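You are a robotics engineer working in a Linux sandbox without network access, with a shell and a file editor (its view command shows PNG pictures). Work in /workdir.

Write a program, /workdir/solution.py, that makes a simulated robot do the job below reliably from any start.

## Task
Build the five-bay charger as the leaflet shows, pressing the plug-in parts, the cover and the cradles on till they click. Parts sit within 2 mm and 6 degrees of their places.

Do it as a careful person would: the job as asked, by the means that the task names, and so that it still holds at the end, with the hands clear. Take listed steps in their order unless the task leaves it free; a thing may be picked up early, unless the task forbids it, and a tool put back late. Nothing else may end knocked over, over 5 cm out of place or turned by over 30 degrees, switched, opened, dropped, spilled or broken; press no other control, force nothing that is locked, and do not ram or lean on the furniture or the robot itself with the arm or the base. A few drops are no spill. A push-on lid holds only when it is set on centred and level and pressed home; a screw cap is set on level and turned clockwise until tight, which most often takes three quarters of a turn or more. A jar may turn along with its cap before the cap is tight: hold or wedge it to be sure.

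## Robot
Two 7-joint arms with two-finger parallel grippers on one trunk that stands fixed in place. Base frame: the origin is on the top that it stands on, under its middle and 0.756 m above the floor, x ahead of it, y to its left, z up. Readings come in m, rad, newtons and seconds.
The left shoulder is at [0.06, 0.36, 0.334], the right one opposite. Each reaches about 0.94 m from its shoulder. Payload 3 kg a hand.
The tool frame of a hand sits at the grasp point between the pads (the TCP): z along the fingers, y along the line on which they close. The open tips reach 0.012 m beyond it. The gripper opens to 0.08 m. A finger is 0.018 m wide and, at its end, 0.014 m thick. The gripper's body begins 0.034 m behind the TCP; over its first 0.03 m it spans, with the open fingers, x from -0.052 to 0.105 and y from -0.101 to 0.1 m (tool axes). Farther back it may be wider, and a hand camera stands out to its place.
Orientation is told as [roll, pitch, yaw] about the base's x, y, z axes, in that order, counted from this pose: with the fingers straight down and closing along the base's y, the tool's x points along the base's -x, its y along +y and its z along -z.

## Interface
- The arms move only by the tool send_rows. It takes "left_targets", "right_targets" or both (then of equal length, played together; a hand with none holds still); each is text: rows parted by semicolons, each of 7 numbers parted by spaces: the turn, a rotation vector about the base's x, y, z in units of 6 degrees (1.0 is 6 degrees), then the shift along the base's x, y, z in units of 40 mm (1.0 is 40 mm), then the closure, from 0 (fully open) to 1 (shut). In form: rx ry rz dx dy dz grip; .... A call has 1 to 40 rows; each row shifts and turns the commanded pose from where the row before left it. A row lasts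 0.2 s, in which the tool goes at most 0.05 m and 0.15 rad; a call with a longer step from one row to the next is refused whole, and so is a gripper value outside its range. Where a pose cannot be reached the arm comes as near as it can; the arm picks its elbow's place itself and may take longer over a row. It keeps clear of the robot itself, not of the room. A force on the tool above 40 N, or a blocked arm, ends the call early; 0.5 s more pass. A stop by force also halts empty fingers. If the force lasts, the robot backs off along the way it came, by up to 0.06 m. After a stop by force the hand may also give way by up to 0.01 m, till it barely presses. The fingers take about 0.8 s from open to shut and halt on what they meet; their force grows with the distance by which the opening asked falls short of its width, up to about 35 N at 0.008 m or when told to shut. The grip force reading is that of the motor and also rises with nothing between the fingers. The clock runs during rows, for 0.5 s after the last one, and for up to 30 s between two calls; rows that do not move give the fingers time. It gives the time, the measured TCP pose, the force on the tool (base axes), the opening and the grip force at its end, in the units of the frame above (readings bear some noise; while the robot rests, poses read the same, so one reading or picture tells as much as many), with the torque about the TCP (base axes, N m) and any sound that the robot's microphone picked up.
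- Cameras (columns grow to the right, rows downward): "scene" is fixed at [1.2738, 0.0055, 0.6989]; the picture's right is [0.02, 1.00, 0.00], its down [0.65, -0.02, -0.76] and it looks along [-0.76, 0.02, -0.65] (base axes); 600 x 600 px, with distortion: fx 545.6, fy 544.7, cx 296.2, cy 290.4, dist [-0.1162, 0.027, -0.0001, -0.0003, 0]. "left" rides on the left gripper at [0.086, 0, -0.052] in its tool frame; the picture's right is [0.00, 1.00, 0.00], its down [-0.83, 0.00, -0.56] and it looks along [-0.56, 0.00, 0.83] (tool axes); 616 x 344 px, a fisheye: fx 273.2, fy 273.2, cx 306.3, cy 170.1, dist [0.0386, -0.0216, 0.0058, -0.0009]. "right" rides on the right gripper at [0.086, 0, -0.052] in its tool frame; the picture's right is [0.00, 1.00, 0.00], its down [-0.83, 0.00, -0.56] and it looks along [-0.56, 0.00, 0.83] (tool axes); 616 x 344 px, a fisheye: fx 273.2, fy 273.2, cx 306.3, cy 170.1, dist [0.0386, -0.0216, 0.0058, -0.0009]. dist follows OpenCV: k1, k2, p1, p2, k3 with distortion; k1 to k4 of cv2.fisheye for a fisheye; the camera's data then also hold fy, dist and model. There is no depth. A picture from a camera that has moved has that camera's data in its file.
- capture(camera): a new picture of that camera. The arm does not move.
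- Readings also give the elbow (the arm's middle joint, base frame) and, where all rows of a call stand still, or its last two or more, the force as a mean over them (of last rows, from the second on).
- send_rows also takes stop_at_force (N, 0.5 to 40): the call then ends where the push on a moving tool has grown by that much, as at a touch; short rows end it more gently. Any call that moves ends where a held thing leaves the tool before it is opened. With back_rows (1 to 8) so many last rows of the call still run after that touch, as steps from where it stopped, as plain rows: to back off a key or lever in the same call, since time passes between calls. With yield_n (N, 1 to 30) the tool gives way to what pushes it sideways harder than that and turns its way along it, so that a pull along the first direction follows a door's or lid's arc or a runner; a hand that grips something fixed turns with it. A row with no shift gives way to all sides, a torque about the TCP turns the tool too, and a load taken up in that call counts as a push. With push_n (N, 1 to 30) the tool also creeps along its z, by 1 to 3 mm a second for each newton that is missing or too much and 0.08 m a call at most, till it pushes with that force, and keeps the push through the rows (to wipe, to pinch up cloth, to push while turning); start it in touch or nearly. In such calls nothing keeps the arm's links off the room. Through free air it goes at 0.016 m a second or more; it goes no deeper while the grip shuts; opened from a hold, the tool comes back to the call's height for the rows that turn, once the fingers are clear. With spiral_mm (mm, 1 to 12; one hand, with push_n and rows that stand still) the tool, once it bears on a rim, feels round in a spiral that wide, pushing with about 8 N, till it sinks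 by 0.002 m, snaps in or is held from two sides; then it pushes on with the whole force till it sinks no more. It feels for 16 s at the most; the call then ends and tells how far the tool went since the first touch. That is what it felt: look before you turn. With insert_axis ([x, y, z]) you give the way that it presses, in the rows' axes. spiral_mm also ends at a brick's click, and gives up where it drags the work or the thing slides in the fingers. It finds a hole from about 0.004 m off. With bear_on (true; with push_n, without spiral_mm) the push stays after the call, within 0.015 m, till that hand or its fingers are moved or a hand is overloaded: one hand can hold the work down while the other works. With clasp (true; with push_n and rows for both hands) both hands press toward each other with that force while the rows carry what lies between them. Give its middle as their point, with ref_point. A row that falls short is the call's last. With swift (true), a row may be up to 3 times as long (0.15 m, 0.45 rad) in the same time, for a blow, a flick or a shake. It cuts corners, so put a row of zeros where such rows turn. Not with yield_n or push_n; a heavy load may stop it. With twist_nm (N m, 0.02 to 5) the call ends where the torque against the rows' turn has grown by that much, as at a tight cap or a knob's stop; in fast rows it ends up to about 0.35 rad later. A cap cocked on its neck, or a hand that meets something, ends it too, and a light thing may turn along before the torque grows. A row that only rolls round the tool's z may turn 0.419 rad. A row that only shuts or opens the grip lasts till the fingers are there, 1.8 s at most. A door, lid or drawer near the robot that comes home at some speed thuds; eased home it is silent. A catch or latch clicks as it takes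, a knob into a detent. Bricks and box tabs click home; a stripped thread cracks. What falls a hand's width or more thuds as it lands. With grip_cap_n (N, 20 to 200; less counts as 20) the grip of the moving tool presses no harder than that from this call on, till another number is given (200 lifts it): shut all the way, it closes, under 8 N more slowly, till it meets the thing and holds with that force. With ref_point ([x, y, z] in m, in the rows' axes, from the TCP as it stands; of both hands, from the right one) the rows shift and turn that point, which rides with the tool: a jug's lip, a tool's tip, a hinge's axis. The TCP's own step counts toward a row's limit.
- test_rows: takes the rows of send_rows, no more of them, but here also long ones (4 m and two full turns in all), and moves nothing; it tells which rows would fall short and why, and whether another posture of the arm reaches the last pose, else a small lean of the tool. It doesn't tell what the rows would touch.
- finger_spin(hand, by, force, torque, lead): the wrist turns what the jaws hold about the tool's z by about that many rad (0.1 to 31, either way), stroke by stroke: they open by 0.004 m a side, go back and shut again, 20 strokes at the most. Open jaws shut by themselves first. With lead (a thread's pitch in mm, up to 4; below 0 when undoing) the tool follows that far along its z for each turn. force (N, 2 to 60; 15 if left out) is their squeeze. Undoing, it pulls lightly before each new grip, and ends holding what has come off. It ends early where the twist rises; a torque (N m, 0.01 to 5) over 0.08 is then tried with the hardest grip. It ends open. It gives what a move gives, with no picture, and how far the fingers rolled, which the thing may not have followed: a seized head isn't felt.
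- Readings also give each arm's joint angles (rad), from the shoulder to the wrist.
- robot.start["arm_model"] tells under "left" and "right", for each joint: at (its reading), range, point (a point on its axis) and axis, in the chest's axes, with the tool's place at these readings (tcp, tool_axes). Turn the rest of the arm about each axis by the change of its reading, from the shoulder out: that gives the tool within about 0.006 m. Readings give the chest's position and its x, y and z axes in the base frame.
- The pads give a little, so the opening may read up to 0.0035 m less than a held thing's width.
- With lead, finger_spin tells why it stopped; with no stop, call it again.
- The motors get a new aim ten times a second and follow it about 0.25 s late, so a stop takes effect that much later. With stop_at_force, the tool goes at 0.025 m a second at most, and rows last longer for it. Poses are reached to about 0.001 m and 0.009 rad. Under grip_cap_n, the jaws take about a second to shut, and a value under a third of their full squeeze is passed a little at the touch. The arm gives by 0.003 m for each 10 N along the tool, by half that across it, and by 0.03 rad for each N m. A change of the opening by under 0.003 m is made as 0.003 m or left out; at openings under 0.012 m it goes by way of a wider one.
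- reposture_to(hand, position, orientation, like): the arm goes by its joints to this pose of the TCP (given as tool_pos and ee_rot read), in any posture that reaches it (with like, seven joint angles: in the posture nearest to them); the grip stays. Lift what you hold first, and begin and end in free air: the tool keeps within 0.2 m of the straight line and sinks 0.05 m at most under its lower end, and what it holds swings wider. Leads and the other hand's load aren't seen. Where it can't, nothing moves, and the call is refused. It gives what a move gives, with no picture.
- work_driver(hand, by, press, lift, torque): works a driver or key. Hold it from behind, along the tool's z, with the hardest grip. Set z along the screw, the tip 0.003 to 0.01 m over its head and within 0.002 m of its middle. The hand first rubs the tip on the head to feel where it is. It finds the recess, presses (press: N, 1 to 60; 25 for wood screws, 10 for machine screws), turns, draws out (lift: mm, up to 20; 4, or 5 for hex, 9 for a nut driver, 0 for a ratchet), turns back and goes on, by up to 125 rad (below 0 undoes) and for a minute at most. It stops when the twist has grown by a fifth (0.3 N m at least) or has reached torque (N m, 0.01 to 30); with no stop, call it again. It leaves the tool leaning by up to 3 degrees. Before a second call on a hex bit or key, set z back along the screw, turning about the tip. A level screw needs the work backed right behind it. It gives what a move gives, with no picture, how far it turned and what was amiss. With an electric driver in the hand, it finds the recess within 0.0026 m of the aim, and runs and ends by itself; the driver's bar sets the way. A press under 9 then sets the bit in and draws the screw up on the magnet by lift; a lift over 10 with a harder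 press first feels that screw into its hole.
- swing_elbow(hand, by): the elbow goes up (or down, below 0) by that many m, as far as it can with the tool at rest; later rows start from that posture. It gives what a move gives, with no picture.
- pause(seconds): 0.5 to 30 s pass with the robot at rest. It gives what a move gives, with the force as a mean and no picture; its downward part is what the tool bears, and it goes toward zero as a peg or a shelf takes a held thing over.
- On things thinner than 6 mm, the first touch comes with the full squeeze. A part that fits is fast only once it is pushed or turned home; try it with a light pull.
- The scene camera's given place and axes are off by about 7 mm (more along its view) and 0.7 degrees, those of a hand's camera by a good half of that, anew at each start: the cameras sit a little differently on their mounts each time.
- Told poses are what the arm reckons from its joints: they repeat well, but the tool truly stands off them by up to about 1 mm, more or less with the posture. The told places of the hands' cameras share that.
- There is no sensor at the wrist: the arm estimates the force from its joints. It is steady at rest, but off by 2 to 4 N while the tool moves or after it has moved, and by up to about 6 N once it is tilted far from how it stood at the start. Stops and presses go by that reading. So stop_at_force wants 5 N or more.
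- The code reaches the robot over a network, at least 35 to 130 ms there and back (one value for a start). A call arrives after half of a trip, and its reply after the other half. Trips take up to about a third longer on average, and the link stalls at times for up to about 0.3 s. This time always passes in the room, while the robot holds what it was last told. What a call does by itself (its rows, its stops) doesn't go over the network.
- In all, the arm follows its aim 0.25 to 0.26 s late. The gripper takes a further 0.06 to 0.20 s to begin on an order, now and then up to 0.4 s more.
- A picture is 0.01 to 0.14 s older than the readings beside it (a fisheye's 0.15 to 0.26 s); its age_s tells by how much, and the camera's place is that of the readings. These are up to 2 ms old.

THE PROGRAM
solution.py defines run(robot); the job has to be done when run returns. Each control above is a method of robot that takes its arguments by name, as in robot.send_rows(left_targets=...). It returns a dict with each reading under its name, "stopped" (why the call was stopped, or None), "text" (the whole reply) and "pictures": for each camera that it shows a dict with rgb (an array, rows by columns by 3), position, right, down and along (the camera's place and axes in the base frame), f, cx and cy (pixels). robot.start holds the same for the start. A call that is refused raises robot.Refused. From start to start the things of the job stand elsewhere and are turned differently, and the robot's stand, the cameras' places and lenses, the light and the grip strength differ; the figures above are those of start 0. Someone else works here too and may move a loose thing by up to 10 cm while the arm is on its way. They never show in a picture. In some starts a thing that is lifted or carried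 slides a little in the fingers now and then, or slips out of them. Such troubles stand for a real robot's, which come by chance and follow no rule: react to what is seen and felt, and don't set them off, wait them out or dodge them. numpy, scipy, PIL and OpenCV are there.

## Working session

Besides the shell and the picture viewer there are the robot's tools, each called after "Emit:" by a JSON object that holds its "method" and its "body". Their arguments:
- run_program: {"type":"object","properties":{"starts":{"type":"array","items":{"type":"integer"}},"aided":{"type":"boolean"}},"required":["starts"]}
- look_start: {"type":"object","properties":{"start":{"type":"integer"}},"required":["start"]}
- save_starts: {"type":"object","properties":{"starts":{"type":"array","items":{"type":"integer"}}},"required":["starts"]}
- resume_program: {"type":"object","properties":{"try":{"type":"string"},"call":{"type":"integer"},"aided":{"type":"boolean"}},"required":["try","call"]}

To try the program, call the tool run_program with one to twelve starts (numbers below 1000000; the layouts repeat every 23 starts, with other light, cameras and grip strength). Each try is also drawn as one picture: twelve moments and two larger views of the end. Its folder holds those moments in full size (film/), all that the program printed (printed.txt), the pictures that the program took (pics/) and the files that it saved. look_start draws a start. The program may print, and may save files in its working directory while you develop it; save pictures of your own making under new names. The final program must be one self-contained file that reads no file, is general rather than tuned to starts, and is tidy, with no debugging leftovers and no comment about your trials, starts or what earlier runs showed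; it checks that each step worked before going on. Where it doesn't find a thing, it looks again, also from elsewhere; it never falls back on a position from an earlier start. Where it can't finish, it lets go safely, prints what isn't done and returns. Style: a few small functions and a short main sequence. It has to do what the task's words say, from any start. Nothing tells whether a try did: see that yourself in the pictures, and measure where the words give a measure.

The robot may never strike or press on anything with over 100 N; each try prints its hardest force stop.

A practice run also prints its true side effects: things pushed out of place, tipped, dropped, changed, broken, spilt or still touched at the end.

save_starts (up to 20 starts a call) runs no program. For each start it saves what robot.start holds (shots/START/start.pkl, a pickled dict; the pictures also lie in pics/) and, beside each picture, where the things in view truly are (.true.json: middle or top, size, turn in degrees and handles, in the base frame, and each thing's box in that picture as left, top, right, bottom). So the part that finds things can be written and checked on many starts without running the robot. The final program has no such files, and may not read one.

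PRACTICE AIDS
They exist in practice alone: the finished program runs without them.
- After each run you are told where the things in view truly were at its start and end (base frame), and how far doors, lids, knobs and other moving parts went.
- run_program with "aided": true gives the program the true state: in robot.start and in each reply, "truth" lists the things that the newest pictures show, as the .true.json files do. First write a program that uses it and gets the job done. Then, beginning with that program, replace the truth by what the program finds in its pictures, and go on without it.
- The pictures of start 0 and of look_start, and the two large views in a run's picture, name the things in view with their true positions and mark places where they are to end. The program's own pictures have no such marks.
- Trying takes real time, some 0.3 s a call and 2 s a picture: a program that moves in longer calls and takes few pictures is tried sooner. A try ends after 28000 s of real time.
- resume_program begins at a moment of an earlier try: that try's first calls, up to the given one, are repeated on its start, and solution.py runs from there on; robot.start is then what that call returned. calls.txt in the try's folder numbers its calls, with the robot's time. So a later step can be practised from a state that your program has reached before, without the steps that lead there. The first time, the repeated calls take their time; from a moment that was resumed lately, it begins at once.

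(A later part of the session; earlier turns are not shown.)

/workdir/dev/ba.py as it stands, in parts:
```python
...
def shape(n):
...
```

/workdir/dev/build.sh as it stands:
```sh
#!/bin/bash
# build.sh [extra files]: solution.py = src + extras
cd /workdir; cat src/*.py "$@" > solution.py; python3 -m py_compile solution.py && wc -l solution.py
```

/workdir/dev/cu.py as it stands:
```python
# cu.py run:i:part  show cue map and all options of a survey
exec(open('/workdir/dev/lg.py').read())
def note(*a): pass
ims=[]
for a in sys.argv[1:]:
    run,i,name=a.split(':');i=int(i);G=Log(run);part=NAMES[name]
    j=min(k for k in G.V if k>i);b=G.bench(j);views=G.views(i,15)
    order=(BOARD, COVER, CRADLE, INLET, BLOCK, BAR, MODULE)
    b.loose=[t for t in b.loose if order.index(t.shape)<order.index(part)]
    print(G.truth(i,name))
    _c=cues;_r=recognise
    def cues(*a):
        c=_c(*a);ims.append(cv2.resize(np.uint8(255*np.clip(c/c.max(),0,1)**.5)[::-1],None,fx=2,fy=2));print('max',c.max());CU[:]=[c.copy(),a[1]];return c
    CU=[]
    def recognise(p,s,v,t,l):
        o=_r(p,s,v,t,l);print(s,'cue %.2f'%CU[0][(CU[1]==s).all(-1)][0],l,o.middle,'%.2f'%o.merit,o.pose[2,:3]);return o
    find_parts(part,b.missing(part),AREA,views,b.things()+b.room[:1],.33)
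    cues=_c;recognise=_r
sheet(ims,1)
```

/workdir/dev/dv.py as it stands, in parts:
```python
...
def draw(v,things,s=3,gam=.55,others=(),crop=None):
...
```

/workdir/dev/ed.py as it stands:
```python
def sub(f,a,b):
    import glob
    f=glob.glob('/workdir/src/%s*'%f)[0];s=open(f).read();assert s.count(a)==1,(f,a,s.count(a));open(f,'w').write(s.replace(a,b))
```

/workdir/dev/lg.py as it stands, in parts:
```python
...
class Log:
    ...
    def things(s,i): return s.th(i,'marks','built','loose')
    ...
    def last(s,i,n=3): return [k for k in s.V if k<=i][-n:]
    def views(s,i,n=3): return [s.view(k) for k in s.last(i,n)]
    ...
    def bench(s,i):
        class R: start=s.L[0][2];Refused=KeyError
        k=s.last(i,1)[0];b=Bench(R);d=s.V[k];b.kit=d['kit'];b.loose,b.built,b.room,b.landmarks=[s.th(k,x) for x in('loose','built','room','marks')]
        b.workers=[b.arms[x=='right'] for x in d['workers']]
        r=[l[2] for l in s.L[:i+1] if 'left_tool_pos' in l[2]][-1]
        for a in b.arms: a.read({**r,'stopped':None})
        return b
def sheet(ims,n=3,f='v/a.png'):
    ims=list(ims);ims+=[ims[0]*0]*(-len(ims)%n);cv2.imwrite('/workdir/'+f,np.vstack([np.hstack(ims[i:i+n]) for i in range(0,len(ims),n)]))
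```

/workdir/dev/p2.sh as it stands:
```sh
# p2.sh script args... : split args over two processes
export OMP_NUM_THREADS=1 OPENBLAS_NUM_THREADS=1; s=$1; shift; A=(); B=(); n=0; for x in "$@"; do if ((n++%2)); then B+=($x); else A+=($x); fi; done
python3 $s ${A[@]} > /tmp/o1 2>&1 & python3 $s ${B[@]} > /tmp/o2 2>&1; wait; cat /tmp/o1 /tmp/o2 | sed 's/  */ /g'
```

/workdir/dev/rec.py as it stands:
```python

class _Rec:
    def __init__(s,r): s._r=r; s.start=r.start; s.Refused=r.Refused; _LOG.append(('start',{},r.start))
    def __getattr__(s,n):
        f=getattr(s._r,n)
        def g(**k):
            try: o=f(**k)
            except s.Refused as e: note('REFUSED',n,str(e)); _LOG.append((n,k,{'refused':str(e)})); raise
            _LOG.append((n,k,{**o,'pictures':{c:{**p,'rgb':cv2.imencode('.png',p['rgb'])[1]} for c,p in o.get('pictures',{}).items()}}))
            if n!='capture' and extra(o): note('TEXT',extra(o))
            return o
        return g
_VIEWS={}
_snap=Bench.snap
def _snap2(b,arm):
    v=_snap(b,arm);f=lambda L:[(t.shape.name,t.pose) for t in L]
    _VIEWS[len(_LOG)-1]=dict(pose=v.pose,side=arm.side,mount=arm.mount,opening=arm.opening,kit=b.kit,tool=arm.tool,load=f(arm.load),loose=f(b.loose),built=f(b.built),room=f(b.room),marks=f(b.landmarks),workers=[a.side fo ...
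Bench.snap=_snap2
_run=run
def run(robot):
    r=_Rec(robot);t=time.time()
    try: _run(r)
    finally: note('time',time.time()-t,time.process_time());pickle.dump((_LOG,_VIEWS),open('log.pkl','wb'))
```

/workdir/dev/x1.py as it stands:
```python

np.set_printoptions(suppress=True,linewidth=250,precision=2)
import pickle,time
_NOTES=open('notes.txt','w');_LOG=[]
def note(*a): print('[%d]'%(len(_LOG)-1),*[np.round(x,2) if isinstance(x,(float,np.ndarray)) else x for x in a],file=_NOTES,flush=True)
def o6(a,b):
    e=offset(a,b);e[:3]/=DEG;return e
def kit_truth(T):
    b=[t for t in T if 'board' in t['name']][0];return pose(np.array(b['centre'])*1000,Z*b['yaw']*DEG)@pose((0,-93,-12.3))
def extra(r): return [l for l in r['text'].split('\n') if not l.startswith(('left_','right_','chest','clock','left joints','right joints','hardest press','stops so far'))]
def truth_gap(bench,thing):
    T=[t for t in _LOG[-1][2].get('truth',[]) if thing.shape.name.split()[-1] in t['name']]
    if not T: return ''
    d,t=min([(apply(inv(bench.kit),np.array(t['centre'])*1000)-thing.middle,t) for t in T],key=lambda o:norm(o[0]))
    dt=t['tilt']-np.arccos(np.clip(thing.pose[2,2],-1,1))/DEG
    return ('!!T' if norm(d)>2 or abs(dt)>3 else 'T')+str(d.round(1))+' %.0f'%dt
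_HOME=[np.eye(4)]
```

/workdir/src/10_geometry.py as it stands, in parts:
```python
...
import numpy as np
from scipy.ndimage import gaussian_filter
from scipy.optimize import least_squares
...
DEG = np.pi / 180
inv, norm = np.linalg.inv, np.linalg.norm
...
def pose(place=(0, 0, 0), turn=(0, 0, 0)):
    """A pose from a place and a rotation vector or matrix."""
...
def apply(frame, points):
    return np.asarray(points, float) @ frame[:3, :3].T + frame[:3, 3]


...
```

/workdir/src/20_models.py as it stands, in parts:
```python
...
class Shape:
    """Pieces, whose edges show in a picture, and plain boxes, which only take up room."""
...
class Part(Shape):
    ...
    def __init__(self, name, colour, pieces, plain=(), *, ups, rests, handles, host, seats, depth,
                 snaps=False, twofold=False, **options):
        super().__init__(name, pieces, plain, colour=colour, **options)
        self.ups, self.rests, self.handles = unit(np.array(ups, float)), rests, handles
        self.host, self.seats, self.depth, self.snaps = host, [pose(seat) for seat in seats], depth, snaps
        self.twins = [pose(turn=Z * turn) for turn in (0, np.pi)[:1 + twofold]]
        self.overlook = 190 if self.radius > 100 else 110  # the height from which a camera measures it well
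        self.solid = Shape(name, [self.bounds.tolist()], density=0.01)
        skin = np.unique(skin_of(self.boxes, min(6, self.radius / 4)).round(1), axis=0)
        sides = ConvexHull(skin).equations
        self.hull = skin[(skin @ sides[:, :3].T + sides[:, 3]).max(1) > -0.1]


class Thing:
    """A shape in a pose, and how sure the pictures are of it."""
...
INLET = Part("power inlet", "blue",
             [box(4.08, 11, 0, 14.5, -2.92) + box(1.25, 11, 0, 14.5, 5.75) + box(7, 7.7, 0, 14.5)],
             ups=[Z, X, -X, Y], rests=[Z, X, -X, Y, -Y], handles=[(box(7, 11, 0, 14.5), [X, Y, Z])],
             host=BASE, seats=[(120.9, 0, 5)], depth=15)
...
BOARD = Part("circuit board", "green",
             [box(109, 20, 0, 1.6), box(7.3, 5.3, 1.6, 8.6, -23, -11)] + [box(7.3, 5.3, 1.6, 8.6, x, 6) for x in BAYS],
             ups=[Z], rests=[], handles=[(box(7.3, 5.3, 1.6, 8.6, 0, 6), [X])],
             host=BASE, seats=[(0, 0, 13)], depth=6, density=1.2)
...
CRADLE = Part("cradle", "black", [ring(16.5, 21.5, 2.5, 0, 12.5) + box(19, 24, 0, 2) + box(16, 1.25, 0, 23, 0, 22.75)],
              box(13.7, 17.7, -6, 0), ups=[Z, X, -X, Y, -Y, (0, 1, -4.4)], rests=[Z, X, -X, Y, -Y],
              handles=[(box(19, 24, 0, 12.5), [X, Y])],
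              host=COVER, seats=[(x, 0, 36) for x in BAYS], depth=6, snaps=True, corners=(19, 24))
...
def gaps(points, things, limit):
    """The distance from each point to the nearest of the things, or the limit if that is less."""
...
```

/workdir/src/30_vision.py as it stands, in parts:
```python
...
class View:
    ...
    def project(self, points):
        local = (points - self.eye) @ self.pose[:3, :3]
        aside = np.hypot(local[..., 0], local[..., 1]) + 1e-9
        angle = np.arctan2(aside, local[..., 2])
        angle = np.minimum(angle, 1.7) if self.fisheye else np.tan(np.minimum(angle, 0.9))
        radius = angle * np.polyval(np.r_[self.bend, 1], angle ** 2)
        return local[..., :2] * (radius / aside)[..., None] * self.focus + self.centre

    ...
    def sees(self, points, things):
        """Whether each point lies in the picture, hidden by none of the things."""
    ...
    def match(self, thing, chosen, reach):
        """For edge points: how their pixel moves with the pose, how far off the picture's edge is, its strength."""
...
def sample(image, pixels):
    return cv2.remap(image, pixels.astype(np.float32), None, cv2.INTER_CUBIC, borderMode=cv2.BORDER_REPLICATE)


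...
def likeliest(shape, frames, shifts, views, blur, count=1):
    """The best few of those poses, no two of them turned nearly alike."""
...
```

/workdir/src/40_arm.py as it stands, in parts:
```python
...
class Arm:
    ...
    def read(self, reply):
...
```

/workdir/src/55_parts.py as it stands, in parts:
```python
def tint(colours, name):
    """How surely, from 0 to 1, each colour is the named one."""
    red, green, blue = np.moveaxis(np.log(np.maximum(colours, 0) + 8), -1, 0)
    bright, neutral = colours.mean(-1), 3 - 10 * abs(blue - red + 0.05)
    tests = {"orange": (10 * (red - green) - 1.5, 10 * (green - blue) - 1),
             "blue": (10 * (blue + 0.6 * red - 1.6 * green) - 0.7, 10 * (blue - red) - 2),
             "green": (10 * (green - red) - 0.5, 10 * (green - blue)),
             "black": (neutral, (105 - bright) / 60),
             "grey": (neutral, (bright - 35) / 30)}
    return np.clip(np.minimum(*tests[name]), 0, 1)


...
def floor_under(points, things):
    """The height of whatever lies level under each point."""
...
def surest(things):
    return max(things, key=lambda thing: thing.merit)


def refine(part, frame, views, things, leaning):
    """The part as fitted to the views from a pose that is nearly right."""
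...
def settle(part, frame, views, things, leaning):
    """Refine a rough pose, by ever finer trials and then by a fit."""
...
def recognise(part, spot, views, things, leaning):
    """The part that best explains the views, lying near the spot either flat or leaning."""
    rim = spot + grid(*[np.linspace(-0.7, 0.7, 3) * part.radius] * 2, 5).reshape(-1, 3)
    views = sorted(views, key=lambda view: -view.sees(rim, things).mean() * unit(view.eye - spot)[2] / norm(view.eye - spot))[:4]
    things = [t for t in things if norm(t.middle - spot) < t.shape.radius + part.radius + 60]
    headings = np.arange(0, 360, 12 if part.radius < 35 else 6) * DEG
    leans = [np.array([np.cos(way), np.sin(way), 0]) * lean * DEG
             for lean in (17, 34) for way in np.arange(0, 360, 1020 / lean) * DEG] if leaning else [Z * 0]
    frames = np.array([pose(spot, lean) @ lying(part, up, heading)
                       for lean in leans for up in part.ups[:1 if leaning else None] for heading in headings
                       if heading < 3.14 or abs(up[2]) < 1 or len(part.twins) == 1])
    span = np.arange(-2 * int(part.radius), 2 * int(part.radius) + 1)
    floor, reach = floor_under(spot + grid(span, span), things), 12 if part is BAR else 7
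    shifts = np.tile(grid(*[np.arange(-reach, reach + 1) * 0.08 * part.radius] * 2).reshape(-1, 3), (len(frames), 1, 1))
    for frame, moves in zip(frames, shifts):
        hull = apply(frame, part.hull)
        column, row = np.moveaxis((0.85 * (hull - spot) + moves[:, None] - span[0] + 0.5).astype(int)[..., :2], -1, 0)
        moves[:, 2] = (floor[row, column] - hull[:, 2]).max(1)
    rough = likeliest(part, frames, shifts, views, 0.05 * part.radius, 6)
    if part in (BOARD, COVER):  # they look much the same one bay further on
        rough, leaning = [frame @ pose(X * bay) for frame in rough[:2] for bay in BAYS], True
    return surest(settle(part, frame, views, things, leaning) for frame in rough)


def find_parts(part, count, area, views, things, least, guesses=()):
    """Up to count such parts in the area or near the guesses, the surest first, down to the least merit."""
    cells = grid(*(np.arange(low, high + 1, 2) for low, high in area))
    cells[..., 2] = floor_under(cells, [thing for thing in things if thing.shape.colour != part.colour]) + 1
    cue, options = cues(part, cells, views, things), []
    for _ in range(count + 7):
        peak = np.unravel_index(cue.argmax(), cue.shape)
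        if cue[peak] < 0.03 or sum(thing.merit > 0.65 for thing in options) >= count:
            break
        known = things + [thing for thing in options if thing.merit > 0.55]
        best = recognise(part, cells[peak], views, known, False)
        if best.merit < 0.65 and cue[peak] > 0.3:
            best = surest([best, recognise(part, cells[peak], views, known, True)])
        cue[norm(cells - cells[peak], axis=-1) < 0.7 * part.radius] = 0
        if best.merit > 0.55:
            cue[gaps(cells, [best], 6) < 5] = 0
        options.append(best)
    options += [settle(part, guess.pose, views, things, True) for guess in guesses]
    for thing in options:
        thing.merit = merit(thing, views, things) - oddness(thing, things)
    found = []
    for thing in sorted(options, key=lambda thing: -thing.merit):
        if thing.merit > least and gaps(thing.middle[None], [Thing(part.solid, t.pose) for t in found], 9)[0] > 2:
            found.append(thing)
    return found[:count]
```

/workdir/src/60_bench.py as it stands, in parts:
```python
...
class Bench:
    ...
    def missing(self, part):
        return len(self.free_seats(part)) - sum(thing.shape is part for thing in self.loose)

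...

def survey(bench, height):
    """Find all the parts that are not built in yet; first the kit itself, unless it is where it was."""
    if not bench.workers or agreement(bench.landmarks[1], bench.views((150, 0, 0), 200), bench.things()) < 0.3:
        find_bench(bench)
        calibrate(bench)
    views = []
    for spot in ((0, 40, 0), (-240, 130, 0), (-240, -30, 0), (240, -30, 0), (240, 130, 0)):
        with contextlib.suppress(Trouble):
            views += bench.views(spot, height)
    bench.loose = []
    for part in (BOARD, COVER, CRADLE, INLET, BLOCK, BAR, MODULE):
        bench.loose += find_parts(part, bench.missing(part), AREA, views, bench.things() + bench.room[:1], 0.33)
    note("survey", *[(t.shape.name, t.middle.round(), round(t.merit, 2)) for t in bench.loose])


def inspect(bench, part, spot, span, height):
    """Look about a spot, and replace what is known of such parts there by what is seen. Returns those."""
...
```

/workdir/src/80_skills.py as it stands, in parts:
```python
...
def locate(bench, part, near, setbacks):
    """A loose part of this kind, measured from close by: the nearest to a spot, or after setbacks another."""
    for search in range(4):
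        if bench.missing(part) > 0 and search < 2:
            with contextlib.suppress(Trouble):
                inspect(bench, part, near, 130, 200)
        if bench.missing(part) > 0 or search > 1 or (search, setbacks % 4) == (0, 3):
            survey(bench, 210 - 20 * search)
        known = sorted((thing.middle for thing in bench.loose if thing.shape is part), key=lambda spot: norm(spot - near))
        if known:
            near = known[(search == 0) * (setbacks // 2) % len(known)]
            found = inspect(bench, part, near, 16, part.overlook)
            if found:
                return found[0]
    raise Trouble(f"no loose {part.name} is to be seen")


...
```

View /workdir/v/a.png

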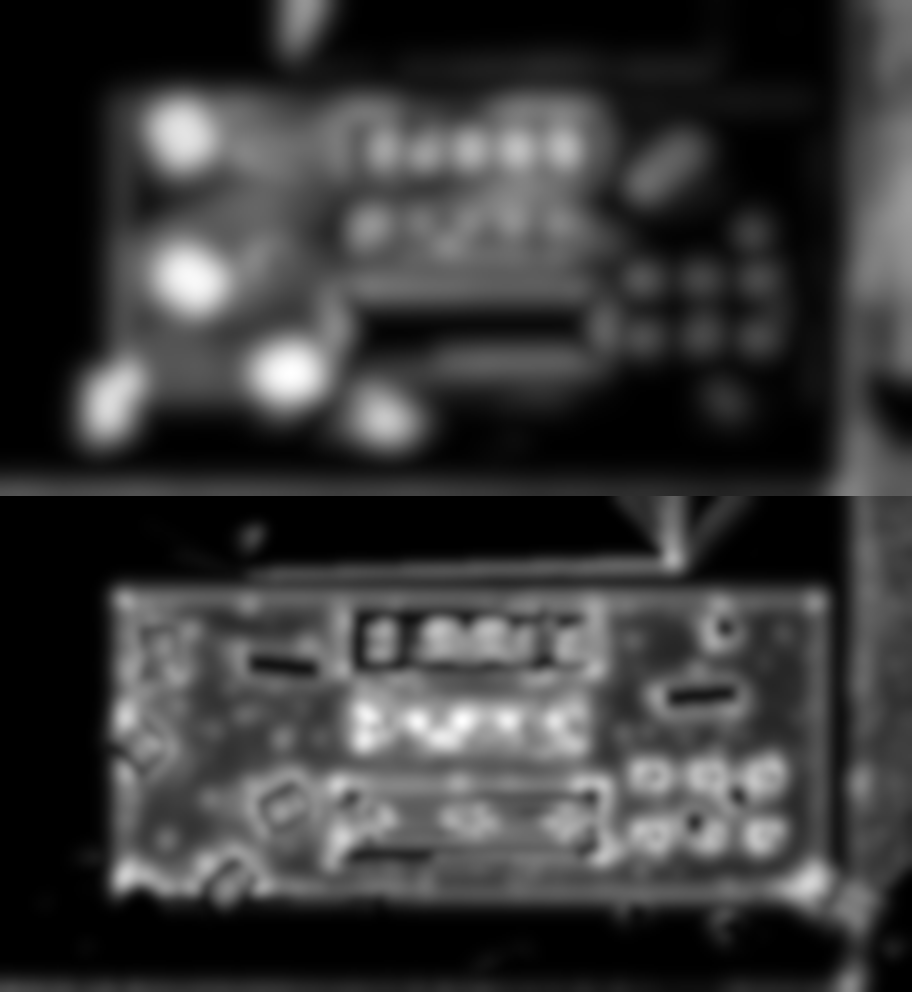

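```bash
cd /workdir && cat > /tmp/e.py <<'EOF'
exec(open('/workdir/dev/ed.py').read())
sub('55','''    cells[..., 2] = floor_under(cells, [thing for thing in things if thing.shape.colour != part.colour]) + 1
''','''    cells[..., 2] = 1 + grey_opening(floor_under(cells, [t for t in things if t.shape.colour != part.colour]), 8)
''')
sub('55','''        if best.merit > 0.55:
            cue[gaps(cells, [best], 6) < 5] = 0
''','''        if best.merit > 0.55:
            cue[gaps(cells * (1, 1, 0) + Z * best.middle, [Thing(part.solid, best.pose)], 7) < 6] = 0
''')
sub('10','import gaussian_filter','import gaussian_filter, grey_opening')
EOF
python3 /tmp/e.py; python3 dev/cu.py 015_start7:61:cradle 015_start14:61:module 015_start5:61:cradle
```

```text
[('cradle', array([-182.2,  -48.6,   14.8]), -67, 0), ('cradle', array([-358.9,  -67.6,   10.8]), -192, 20), ('cradle', array([-278.2,   45.6,   14.8]), 53, 0), ('cradle', array([-90.6, -92.6,   9.8]), 76, 25), ('cradle', array([-287.7,  189.4,   14.8]), 30, 0)]
max 0.8545885873669723
[-180.  -48.    1.] cue 0.85 False [-181.31  -48.64   14.41] 0.75 [ 0. -0.  1.]
[-278.   46.    1.] cue 0.81 False [-277.08   45.05   14.41] 0.75 [ 0. -0.  1.]
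[-286.  190.    1.] cue 0.68 False [-287.05  188.94   14.39] 0.84 [-0.  0.  1.]
[-362.  -78.   -8.] cue 0.63 False [-359.27  -71.79    9.21] 0.35 [ 0.    0.22 -0.98]
[-362.  -78.   -8.] cue 0.63 True [-357.75  -68.86   10.87] 0.59 [-0.3  -0.16  0.94]
[-302.   62.    1.] cue 0.56 False [-284.12   46.96   22.31] 0.36 [ 0. -0.  1.]
[-302.   62.    1.] cue 0.56 True [-279.57   47.75   27.29] 0.24 [-0.28  0.28  0.92]
[-86. -94.  -8.] cue 0.52 False [-89.77 -88.11   9.36] 0.36 [ 0.    0.22 -0.97]
[-86. -94.  -8.] cue 0.52 True [-90.03 -92.57   9.04] 0.51 [0.41 0.   0.91]
[ 46. 172.   1.] cue 0.51 False [ 53.77 167.78  33.82] 0.33 [ 0.    0.22 -0.98]
[ 46. 172.   1.] cue 0.51 True [ 54.05 170.22  37.09] 0.34 [ 0.03 -0.19  0.98]
[-294.   26.    1.] cue 0.50 False [-286.25   43.59   22.3 ] 0.31 [-0. -0.  1.]
[-294.   26.    1.] cue 0.50 True [-280.83   44.51   28.28] 0.24 [-0.7   0.07  0.71]
[-192.  -26.    1.] cue 0.50 False [-178.42  -41.29   17.11] 0.41 [-0.    0.22 -0.97]
[-192.  -26.    1.] cue 0.50 True [-182.78  -40.64   22.88] 0.35 [0.05 0.02 1.  ]
[ 92. 176.   1.] cue 0.49 False [ 72.21 167.69  33.81] 0.44 [-0.    0.22 -0.97]
[ 92. 176.   1.] cue 0.49 True [ 66.04 162.8   45.11] 0.30 [-0.14 -0.55  0.82]
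[-266.   68.    1.] cue 0.46 False [-278.3    52.86   22.32] 0.33 [-0.  0.  1.]
[-266.   68.    1.] cue 0.46 True [-274.98   48.58   22.73] 0.27 [-0.16  0.06  0.99]
[-154.  -36.    1.] cue 0.46 False [-145.21  -18.16   31.66] 0.30 [0. 1. 0.]
[-154.  -36.    1.] cue 0.46 True [-175.49  -38.31   24.77] 0.24 [0.03 0.11 0.99]
[('module', array([343.5, -67.4,   6.4]), -118, 0)]
max 0.2894818147228059
[-106.    82.    10.4] cue 0.29 False [-99.45  81.64  16.42] 0.45 [-0. -0.  1.]
[-110.   80.    1.] cue 0.27 False [-99.51  81.62  16.41] 0.45 [-0. -0.  1.]
[-108.   110.    10.4] cue 0.26 False [-98.32 104.78  23.45] 0.50 [-0.  0.  1.]
[-110.  106.    1.] cue 0.24 False [-102.46  100.51   19.37] 0.41 [0. 1. 0.]
[340. -62.   1.] cue 0.24 False [343.18 -68.13   6.98] 0.57 [-0.  0.  1.]
[-344.  -54.    1.] cue 0.23 False [-340.46  -50.71    7.98] 0.36 [0.66 0.   0.75]
[-106.  116.    1.] cue 0.22 False [-97.77 111.24  16.4 ] 0.46 [-0.  1. -0.]
[-110.   92.    1.] cue 0.21 False [-102.39  100.62   19.37] 0.42 [0. 1. 0.]
[('cradle', array([-105.1,  -70.3,   13.8]), -49, 0), ('cradle', array([-315.5,  -21.1,   13.8]), 73, 0), ('cradle', array([-318.2,  -87.6,    8.8]), -90, 27), ('cradle', array([-205.1,   55. ,   13.8]), 0, 0), ('cradle', array([-356.5,  140.6,   12.8]), 123, 26)]
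max 0.8654370741963248
[-320.  -22.    1.] cue 0.87 False [-316.    -20.93   14.41] 0.65 [0. 0. 1.]
[-206.   52.    1.] cue 0.83 False [-205.12   54.03    9.34] 0.62 [-0.    0.22 -0.98]
[-206.   52.    1.] cue 0.83 True [-205.04   54.88   13.71] 0.34 [-0.03 -0.09  1.  ]
[-360.  138.   -8.] cue 0.74 False [-354.66  148.12    9.4 ] 0.32 [ 0.    0.22 -0.97]
[-360.  138.   -8.] cue 0.74 True [-356.37  140.73   11.96] 0.49 [-0.25 -0.34  0.91]
[-320.  -94.   -8.] cue 0.73 False [-317.93  -75.4    14.41] 0.31 [0. 0. 1.]
[-320.  -94.   -8.] cue 0.73 True [-318.5   -87.08    9.76] 0.43 [-0.44  0.02  0.9 ]
[-104.  -60.    1.] cue 0.71 False [-105.36  -70.54   14.34] 0.70 [0. 0. 1.]
[-320.  -46.    1.] cue 0.69 False [-315.41  -24.46   17.1 ] 0.31 [-0.    0.22 -0.98]
[-320.  -46.    1.] cue 0.69 True [-318.61  -70.61   18.16] 0.24 [ 0.01 -0.13  0.99]
[-340.  148.    1.] cue 0.63 False [-356.8   140.96   14.54] 0.29 [ 0. -0.  1.]
[-340.  148.    1.] cue 0.63 True [-356.39  140.76   11.95] 0.49 [-0.25 -0.34  0.91]
[-96. -96.  -8.] cue 0.60 False [ -80.52 -105.57    0.38] 0.07 [ 0.    0.22 -0.98]
[-96. -96.  -8.] cue 0.60 True [-78.04 -94.72  12.58] 0.07 [ 0.   -0.22  0.98]
[-318.  -72.    1.] cue 0.58 False [-319.36  -68.26    9.24] 0.36 [-0.    0.22 -0.97]
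[-318.  -72.    1.] cue 0.58 True [-318.52  -86.99    9.81] 0.43 [-0.44  0.02  0.9 ]
[-344.   -8.    1.] cue 0.58 False [-326.48  -17.51   47.91] 0.28 [ 1. -0. -0.]
[-344.   -8.    1.] cue 0.58 True [-324.15   -3.67   36.33] 0.25 [ 0.2  -0.48  0.85]
[-318.    6.    1.] cue 0.52 False [-312.82  -14.07   26.84] 0.35 [-0. -0.  1.]
[-318.    6.    1.] cue 0.52 True [-318.35  -13.01   33.21] 0.33 [0.24 0.51 0.82]
[-232.   52.    1.] cue 0.52 False [-205.13   54.      9.36] 0.61 [-0.    0.22 -0.98]
[-232.   52.    1.] cue 0.52 True [-205.55   54.67   13.54] 0.34 [ 0.12 -0.03  0.99]
```

View /workdir/v/a.png

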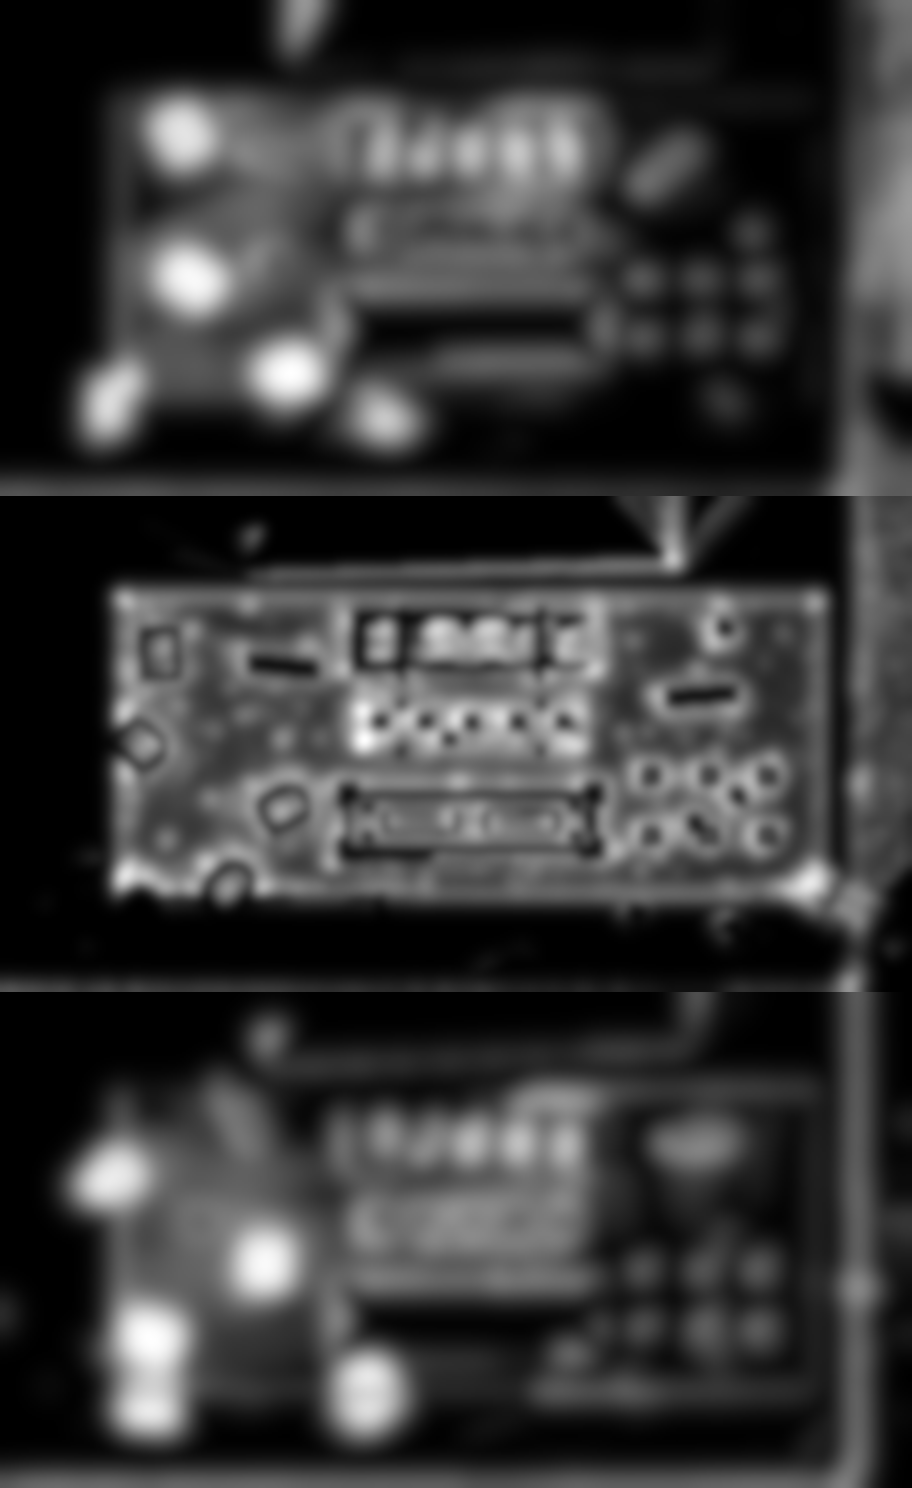

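```bash
cd /workdir && ls runs | tail -22; cat > dev/half.py <<'EOF'
exec(open('/workdir/dev/lg.py').read())
import re
def note(*a): pass
def col(th,views,T):
    p=th.shape;inside=apply(th.pose,p.points+0.2*p.faces.sum(1))[::3]
    if p is BOARD: inside=apply(th.pose,np.linspace((-100,-17,1.7),(100,-17,1.7)))
    c=np.concatenate([sample(v.image,v.project(inside)[None])[0,v.sees(inside,T)] for v in views]);l=np.log(np.maximum(c,0)+8)
    return np.percentile(l@(-.5,1,-.5),(15,50,85)).round(2)
for run in sys.argv[1:]:
    G=Log(run);print('\n==',run,end=' ');seen=set()
    for l in open(G.dir+'/notes.txt'):
        m=re.match(r'\[(\d+)\] inspect ([a-z ]+) \[(.*?)\] 16 \(',l)
        if m and m[2] not in('contact block',):
            i=int(m[1]);j=min(k for k in G.V if k>i);T=G.things(j);spot=np.array(m[3].split(),float)
            c=[t for t in T if t.shape.name==m[2] and norm(t.middle-spot)<30]
            if not c: continue
            th=c[0];T.remove(th);V=G.views(i);p=th.shape
            if len(p.twins)==1:
                a=refine(p,th.pose,V,T,True);b=surest(w(p,th.pose@pose(turn=Z*np.pi),V,T,True) for w in (refine,settle))
                print(m[2].split()[-1][:2]+'%.2f/%.2f'%(a.merit,b.merit),end=' ')
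            if p not in seen and p is not INLET: seen.add(p);print(m[2].split()[-1][:2],col(th,V,T),end=' ')
EOF
time bash dev/p2.sh dev/half.py $(cd runs; ls -d 01[235]_*)
```

```text
009_start6
009_start8
009_start9
010_start6
011_start6
012_start0
012_start13
012_start14
012_start17
012_start2
012_start3
012_start5
012_start8
013_start0
013_start17
014_start0
015_start14
015_start15
015_start2
015_start5
015_start7
015_start8

== 012_start0 in0.75/0.62 ba [0. 0.01 0.03] bo0.83/0.57 bo [0.24 0.38 0.5 ] mo [-0. 0.01 0.03] 
== 012_start14 in0.75/0.63 ba [0. 0. 0.02] bo0.83/0.54 bo [0.25 0.39 0.52] mo [-0. 0.01 0.01] 
== 012_start2 in0.70/0.62 ba [-0. 0.01 0.04] bo0.72/0.54 bo [0.17 0.31 0.55] bo0.70/0.52 mo [0. 0.01 0.03] co0.63/0.43 co [0.01 0.02 0.03] cr0.58/0.49 cr [-0.01 0.01 0.03] cr0.73/0.55 cr0.58/0.53 cr0.70/0.56 cr0.57/0.46 cr0.80/0.66 cr0.72/0.57 cr0.67/0.53 
== 012_start5 in0.73/0.64 ba [0.02 0.03 0.04] bo0.76/0.50 bo [0.31 0.45 0.59] mo [0.01 0.02 0.03] 
== 013_start0 in0.77/0.62 ba [0. 0.01 0.03] bo0.81/0.57 bo [0.24 0.37 0.49] mo [-0. 0.01 0.04] co0.59/0.41 co [0.01 0.02 0.03] cr0.59/0.47 cr [-0.01 0.01 0.03] cr0.71/0.56 cr0.68/0.57 cr0.68/0.50 cr0.64/0.38 
== 015_start14 in0.74/0.63 ba [-0. 0. 0.02] bo0.85/0.59 bo [0.25 0.39 0.51] mo [-0. 0. 0.01] co0.62/0.44 co [0. 0.02 0.03] cr0.69/0.55 cr [-0. 0.01 0.03] cr0.77/0.56 cr0.61/0.42 cr0.65/0.47 cr0.72/0.48 cr0.65/0.50 
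== 015_start2 in0.72/0.61 ba [-0. 0.01 0.03] bo0.72/0.55 bo [0.18 0.32 0.53] bo0.72/0.55 mo [0. 0.01 0.03] co0.64/0.44 co [0.01 0.02 0.03] cr0.59/0.51 cr [-0.01 0.01 0.03] cr0.76/0.52 cr0.62/0.56 cr0.60/0.37 cr0.58/0.35 
== 015_start7 in0.79/0.69 ba [0.03 0.04 0.06] bo0.83/0.63 bo [0.27 0.41 0.58] mo [0.02 0.04 0.06] co0.61/0.48 co [0.03 0.04 0.05] cr0.50/0.31 cr [0.02 0.03 0.06] cr0.78/0.61 cr0.73/0.52 cr0.73/0.60 cr0.67/0.41 
== 012_start13 in0.58/0.49 ba [0.02 0.03 0.05] bo0.79/0.57 bo [0.28 0.39 0.5 ] mo [0.01 0.02 0.04] co0.64/0.45 co [0.03 0.03 0.05] cr0.58/0.48 cr [0. 0.02 0.05] cr0.46/0.31 cr0.59/0.36 cr0.59/0.42 cr0.63/0.44 
== 012_start17 in0.66/0.57 ba [0.02 0.03 0.04] Traceback (most recent call last):
 File "/workdir/dev/half.py", line 14, in <module>
 i=int(m[1]);j=min(k for k in G.V if k>i);T=G.things(j);spot=np.array(m[3].split(),float)
 ~~~^^^^^^^^^^^^^^^^^^^^^^^
ValueError: min() iterable argument is empty
real	0m23.469s
user	0m26.424s
sys	0m0.632s
```

```bash
cd /workdir && cat > /tmp/e.py <<'EOF'
exec(open('/workdir/dev/ed.py').read())
sub('55','''    bright, neutral = colours.mean(-1), 3 - 10 * abs(blue - red + 0.05)
''','''    bright = colours.mean(-1)
    neutral = np.minimum(3 - 10 * abs(blue - red + 0.05), 2 - 5 * abs(2 * green - red - blue - 0.04))
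''')
sub('55','''    rough = likeliest(part, frames, shifts, views, 0.05 * part.radius, 6)
''','''    rough = likeliest(part, frames, shifts, views, 0.05 * part.radius, 6)
    if not leaning and all(frame[2, 2] < 0.99 for frame in rough):
        upright = frames[:, 2, 2] > 0.99
        rough += likeliest(part, frames[upright], shifts[upright], views, 0.05 * part.radius)
''')
sub('55','''    return surest(settle(part, frame, views, things, leaning) for frame in rough)
''','''    options = sorted((settle(part, frame, views, things, leaning) for frame in rough), key=lambda thing: -thing.merit)
    if len(part.twins) == 1:
        options += [settle(part, thing.pose @ pose(turn=Z * np.pi), views, things, leaning)
                    for thing in options if thing.merit > options[0].merit - 0.2]
    return surest(options)
''')
EOF
python3 /tmp/e.py; time python3 dev/cu.py 015_start14:61:module 015_start5:61:cradle 015_start5:61:module 015_start8:61:module
```

```text
[('module', array([343.5, -67.4,   6.4]), -118, 0)]
max 0.24072660278756763
[340. -62.   1.] cue 0.24 False [343.18 -68.13   6.98] 0.57 [-0.  0.  1.]
[-344.  -54.    1.] cue 0.23 False [-340.46  -50.71    7.98] 0.36 [0.66 0.   0.75]
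[328. -66.   1.] cue 0.20 False [332.59 -65.98   6.09] 0.40 [-0.    0.78  0.63]
[-32. 190.   1.] cue 0.20 False [-40.86 187.8   17.54] 0.50 [0.66 0.   0.75]
[-350.  -56.   -8.] cue 0.20 False [-343.13  -53.67    6.08] 0.35 [0.   0.78 0.63]
[-110.  112.    1.] cue 0.19 False [-104.91  104.52   20.79] 0.32 [ 0.66 -0.    0.75]
[ 18. 192.   1.] cue 0.18 False [ 11.69 198.11  31.1 ] 0.36 [-0.  0.  1.]
[346. -50.   1.] cue 0.17 False [350.86 -47.7    6.91] 0.28 [0. 0. 1.]
[('cradle', array([-105.1,  -70.3,   13.8]), -49, 0), ('cradle', array([-315.5,  -21.1,   13.8]), 73, 0), ('cradle', array([-318.2,  -87.6,    8.8]), -90, 27), ('cradle', array([-205.1,   55. ,   13.8]), 0, 0), ('cradle', array([-356.5,  140.6,   12.8]), 123, 26)]
max 0.8654370741963248
[-320.  -22.    1.] cue 0.87 False [-316.    -20.93   14.41] 0.65 [0. 0. 1.]
[-206.   52.    1.] cue 0.83 False [-205.12   54.03    9.34] 0.62 [-0.    0.22 -0.98]
[-206.   52.    1.] cue 0.83 True [-205.04   54.88   13.71] 0.34 [-0.03 -0.09  1.  ]
[-360.  138.   -8.] cue 0.74 False [-354.66  148.12    9.4 ] 0.32 [ 0.    0.22 -0.97]
[-360.  138.   -8.] cue 0.74 True [-356.37  140.73   11.96] 0.49 [-0.25 -0.34  0.91]
[-320.  -94.   -8.] cue 0.73 False [-317.06  -74.92   14.4 ] 0.34 [ 0. -0.  1.]
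[-320.  -94.   -8.] cue 0.73 True [-318.5   -87.08    9.76] 0.43 [-0.44  0.02  0.9 ]
[-104.  -60.    1.] cue 0.71 False [-105.36  -70.54   14.34] 0.70 [0. 0. 1.]
[-320.  -46.    1.] cue 0.69 False [-315.41  -24.46   17.1 ] 0.31 [-0.    0.22 -0.98]
[-320.  -46.    1.] cue 0.69 True [-312.94  -69.83   19.33] 0.24 [0.75 0.04 0.66]
[-340.  148.    1.] cue 0.63 False [-356.7   141.14   14.47] 0.30 [ 0. -0.  1.]
[-340.  148.    1.] cue 0.63 True [-356.39  140.76   11.95] 0.49 [-0.26 -0.34  0.91]
[-96. -96.  -8.] cue 0.60 False [ -80.85 -107.76   15.37] 0.11 [ 0.   -0.22 -0.97]
[-96. -96.  -8.] cue 0.60 True [-78.04 -94.72  12.58] 0.07 [ 0.   -0.22  0.98]
[-318.  -72.    1.] cue 0.58 False [-319.36  -68.26    9.24] 0.36 [-0.    0.22 -0.97]
[-318.  -72.    1.] cue 0.58 True [-318.52  -86.99    9.81] 0.43 [-0.44  0.02  0.9 ]
[-344.   -8.    1.] cue 0.58 False [-326.9   -17.49   47.9 ] 0.31 [-1.  0. -0.]
[-344.   -8.    1.] cue 0.58 True [-324.15   -3.67   36.33] 0.25 [ 0.2  -0.48  0.85]
[-318.    6.    1.] cue 0.52 False [-319.76  -11.06   19.56] 0.40 [ 0.   -0.23 -0.97]
[-318.    6.    1.] cue 0.52 True [-318.35  -13.01   33.21] 0.33 [0.24 0.51 0.82]
[-232.   52.    1.] cue 0.52 False [-205.13   54.      9.36] 0.61 [-0.    0.22 -0.98]
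[-232.   52.    1.] cue 0.52 True [-206.33   52.63    5.21] 0.34 [0.04 0.28 0.96]
[('module', array([383.9,  31.8,  -2.2]), -9, 180)]
max 0.3941092464809258
[388.  30.  -8.] cue 0.39 False [379.19  32.07  -2.06] 0.56 [0. 0. 1.]
[388.  30.  -8.] cue 0.39 True [382.85  30.92  -3.61] 0.37 [-0.63  0.06  0.78]
[398.  26.  -8.] cue 0.27 False [389.28  17.44  -0.98] 0.18 [0.66 0.   0.75]
[-346.    8.    1.] cue 0.20 False [-338.99    8.75    7.01] 0.31 [-0.  1. -0.]
[398.  38.  -8.] cue 0.19 False [390.    44.42  -0.97] 0.29 [0.66 0.   0.75]
[390.  16.  -8.] cue 0.18 False [379.39  23.25  11.02] 0.29 [-0.    0.78  0.62]
[386.  44.  -8.] cue 0.18 False [374.8   38.44  12.95] 0.33 [0.66 0.   0.75]
[-344.  -62.    1.] cue 0.17 False [-338.88  -54.84    6.97] 0.33 [0. 1. 0.]
[-108.    112.     10.32] cue 0.17 False [-105.01  106.52   24.32] 0.31 [ 0.66 -0.    0.75]
[('module', array([101.7, -92.6,   2.2]), -104, 90)]
max 0.20598997880545922
[ 104. -104.   -8.] cue 0.21 False [100.71 -99.29   1.94] 0.64 [ 1. -0. -0.]
[244. 158.   1.] cue 0.18 False [250.08 167.68   6.93] 0.46 [-0. -0.  1.]
[-108.  114.    1.] cue 0.18 False [-97.85 106.78  23.41] 0.30 [0. 0. 1.]
[  8. 166.   1.] cue 0.18 False [  3.83 170.9   25.66] 0.34 [-0.    0.78  0.63]
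[-96. -64.   1.] cue 0.17 False [-95.59 -52.06   8.01] 0.34 [ 0.66 -0.    0.75]
[-40. 166.   1.] cue 0.17 False [-49.76 166.88  25.56] 0.41 [-0.  0.  1.]
[104. 120.   1.] cue 0.17 False [ 96.79 118.77  17.32] 0.33 [0.66 0.   0.75]
[-106.    110.     10.35] cue 0.16 False [-97.86 106.78  23.41] 0.30 [-0. -0.  1.]
real	0m47.970s
user	1m11.822s
sys	0m0.505s
```

```bash
cd /workdir && cat > /tmp/t.py <<'EOF'
exec(open('/workdir/dev/lg.py').read())
G=Log('015_start5');ks=G.last(61,15);V=G.views(61,15);T=[t for t in G.things(63) if norm(t.middle-(-205,54,10))>20]
spot=np.array([-205,54,10.]);V.sort(key=lambda v:norm(v.eye-spot))
ims=[draw(v,[],4,crop=(spot,170)) for v in V[:8]]
for h in (0,90,180,270):
    t=settle(CRADLE,pose((-205.1,55,6),Z*h*DEG),V[:4],T,False);print(h,t.middle,t.merit)
sheet(ims,4)
EOF
python3 /tmp/t.py
```

```text
0 [-204.92   55.01   14.48] 0.5800251030292474
90 [-209.94   59.23   14.51] 0.3371797305468863
180 [-204.91   58.11   14.47] 0.574986248586484
270 [-210.12   59.2    14.49] 0.3321580251454509
```

View /workdir/v/a.png

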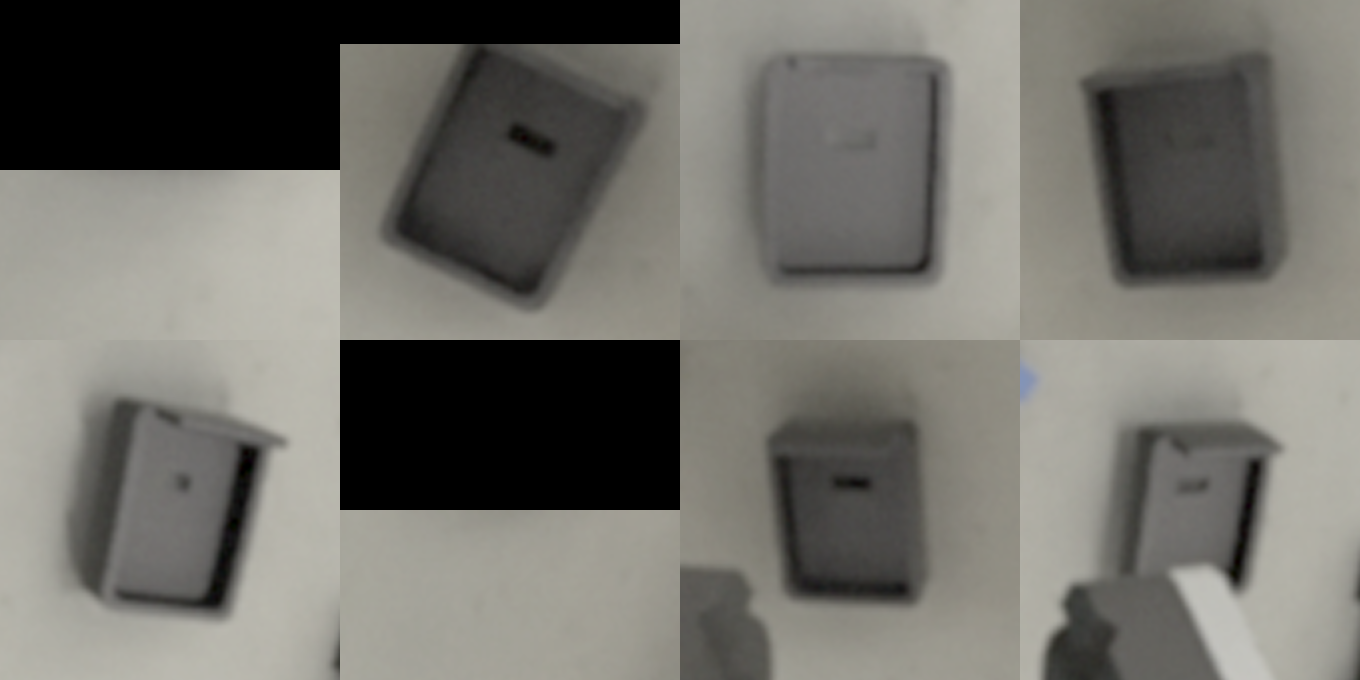

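```bash
cd /workdir && cat > /tmp/e.py <<'EOF'
exec(open('/workdir/dev/ed.py').read())
sub('20','self.solid = Shape(name, [self.bounds.tolist()], density=0.01)','self.solid = Shape(name, [self.bounds.tolist()], density=0.01, colour=colour)')
sub('60','''def survey(bench, height):
    """Find all the parts that are not built in yet; first the kit itself, unless it is where it was."""''','''def survey(bench, height, mirages=()):
    """Find the parts that are not built in yet, passing over the mirages; first the kit, unless it is where it was."""''')
sub('60','''        bench.loose += find_parts(part, bench.missing(part), AREA, views, bench.things() + bench.room[:1], 0.33)
''','''        known = bench.things() + bench.room[:1] + [thing for thing in mirages if thing.shape is part.solid]
        bench.loose += find_parts(part, bench.missing(part), AREA, views, known, 0.33)
''')
sub('80','''    for search in range(4):
        if bench.missing(part) > 0 and search < 2:''','''    mirages = []
    for search in range(4):
        if bench.missing(part) > 0 and search < 2:''')
sub('80','''            survey(bench, 210 - 20 * search)
        known = sorted((thing.middle for thing in bench.loose if thing.shape is part), key=lambda spot: norm(spot - near))
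        if known:
            near = known[(search == 0) * (setbacks // 2) % len(known)]
            found = inspect(bench, part, near, 16, part.overlook)
            if found:
                return found[0]
''','''            survey(bench, 210 - 20 * search, mirages)
        known = sorted((thing for thing in bench.loose if thing.shape is part), key=lambda thing: norm(thing.middle - near))
        if known:
            guess = known[(search == 0) * (setbacks // 2) % len(known)]
            near = guess.middle
            with contextlib.suppress(Trouble):
                for thing in inspect(bench, part, near, 16, part.overlook + 8 * (setbacks % 3)):
                    return thing
            mirages.append(Thing(part.solid, guess.pose))
''')
EOF
python3 /tmp/e.py; time bash dev/p2.sh dev/insp.py 015_start8 015_start7 015_start2 015_start14 013_start0 013_start17
```

```text
== 015_start8 SURVEY 61 [] bo.72 co.70 cr.68 cr.65 cr.64 cr.63 cr.62 in.83 bl.68 bl.65 bl.63 bl.61 bl.57 ba.84 ba.73 mo.54!![[-1.4 -5.7 0.1] dy0 dt0 t90] | in.72 ba.65 ba.70 bo.76 mo.50 mo.56 mo.64 bl.66 bl.74 bl.74 bl.74 bl.66 bl.70 bl.62 bl.71 bl.74 bl.69 co.60 cr.63 cr.80 cr.67 cr.76 cr.77 91s
== 015_start2 SURVEY 61 [] bo.69 co.72 cr.79 cr.74 cr.70 cr.69 cr.56 in.83 bl.60 bl.57 bl.57 bl.57 bl.49!![[-0.5 0.5 2.3] dy0 dt11 t79] ba.71 ba.69 mo.67 | in.73 ba.75 ba.79 bo.72 bo.75 bo.71 mo.65 bl.57 bl.73 bl.72 bl.72 bl.75 bl.73 bl.72 bl.73 bl.55 co.64 cr.60 cr.75 cr.62 cr.60 cr.58 79s
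== 013_start0 SURVEY 61 [] bo.80 co.68 cr.80 cr.76 cr.75 cr.73 cr.60 in.75 bl.67 bl.65 bl.62 bl.60 bl.58 ba.77 ba.61 mo.61 | in.77 ba.73 ba.82 bo.80 mo.70 bl.72 bl.69 bl.73 bl.73 bl.76 bl.77 bl.74 bl.71 bl.72 bl.75 bl.70 bl.73 co.57 cr.60 cr.71 cr.68 cr.69 cr.64 74s
== 015_start7 SURVEY 61 [] bo.80 co.68 cr.84 cr.78 cr.73 cr.55 cr.46 in.83 bl.72 bl.70 bl.67 bl.66 bl.65 ba.84 ba.80 mo.58!![[-0.4 -0. 0.2] dy-1 dt7 t0] | in.81 ba.75 ba.76 bo.82 mo.60 bl.75 bl.75 bl.80 bl.73 344blNONE 350bl.75,0.72!![[1.3 2. 0.9] dy0 dt0 t90],0.70 bl.70 bl.77 bl.76 bl.76 bl.71 bl.76 bl.71 bl.65 bl.78 co.61 cr.66 cr.50 cr.78 cr.73 cr.69 cr.67 93s
== 015_start14 SURVEY 61 [] bo.79 co.70 cr.79 cr.76 cr.75 cr.69 cr.61 in.59 bl.68 bl.66 bl.63 bl.62 bl.60 ba.84 ba.82 mo.56 | in.75 ba.74 ba.87 bo.85 mo.59 bl.75 bl.77 bl.73 bl.71 bl.74 bl.71,0.68 bl.76 bl.75 bl.77 bl.66 bl.76 bl.79 bl.75 bl.77 co.63 cr.69 cr.78 cr.63 694crNONE SURVEY 730 [] cr.76 cr.71 cr.60 | cr.66 cr.73 cr.70 96s
== 013_start17 SURVEY 60 [] bo.76 co.62 cr.72 cr.70 cr.66 cr.63 cr.51 in.70 bl.61 bl.61 bl.60 bl.59 bl.59 ba.78 ba.60 mo.58 | in.66 ba.66 ba.58 bo.75 mo.63 bl.67 bl.70 bl.67 bl.56 bl.69 bl.66 bl.71 bl.67 bl.72 bl.69 bl.71 bl.70 SURVEY 538 [] co.64 cr.64 cr.62 cr.58 cr.55 cr.55 bl.55 | bl.70 bl.69 bl.69 bl.67 SURVEY 627 [] co.64 cr.65 cr.63 cr.62 cr.55 cr.55 bl.55 | bl.67 bl.66 bl.59 bl.71 co.58 cr.59 cr.63 cr.68 cr.67 cr.60 226s
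real	6m54.994s
user	10m48.582s
sys	0m5.272s
```

```bash
cd /workdir && bash dev/build.sh dev/x1.py dev/rec.py
```

```text
1433 solution.py
```

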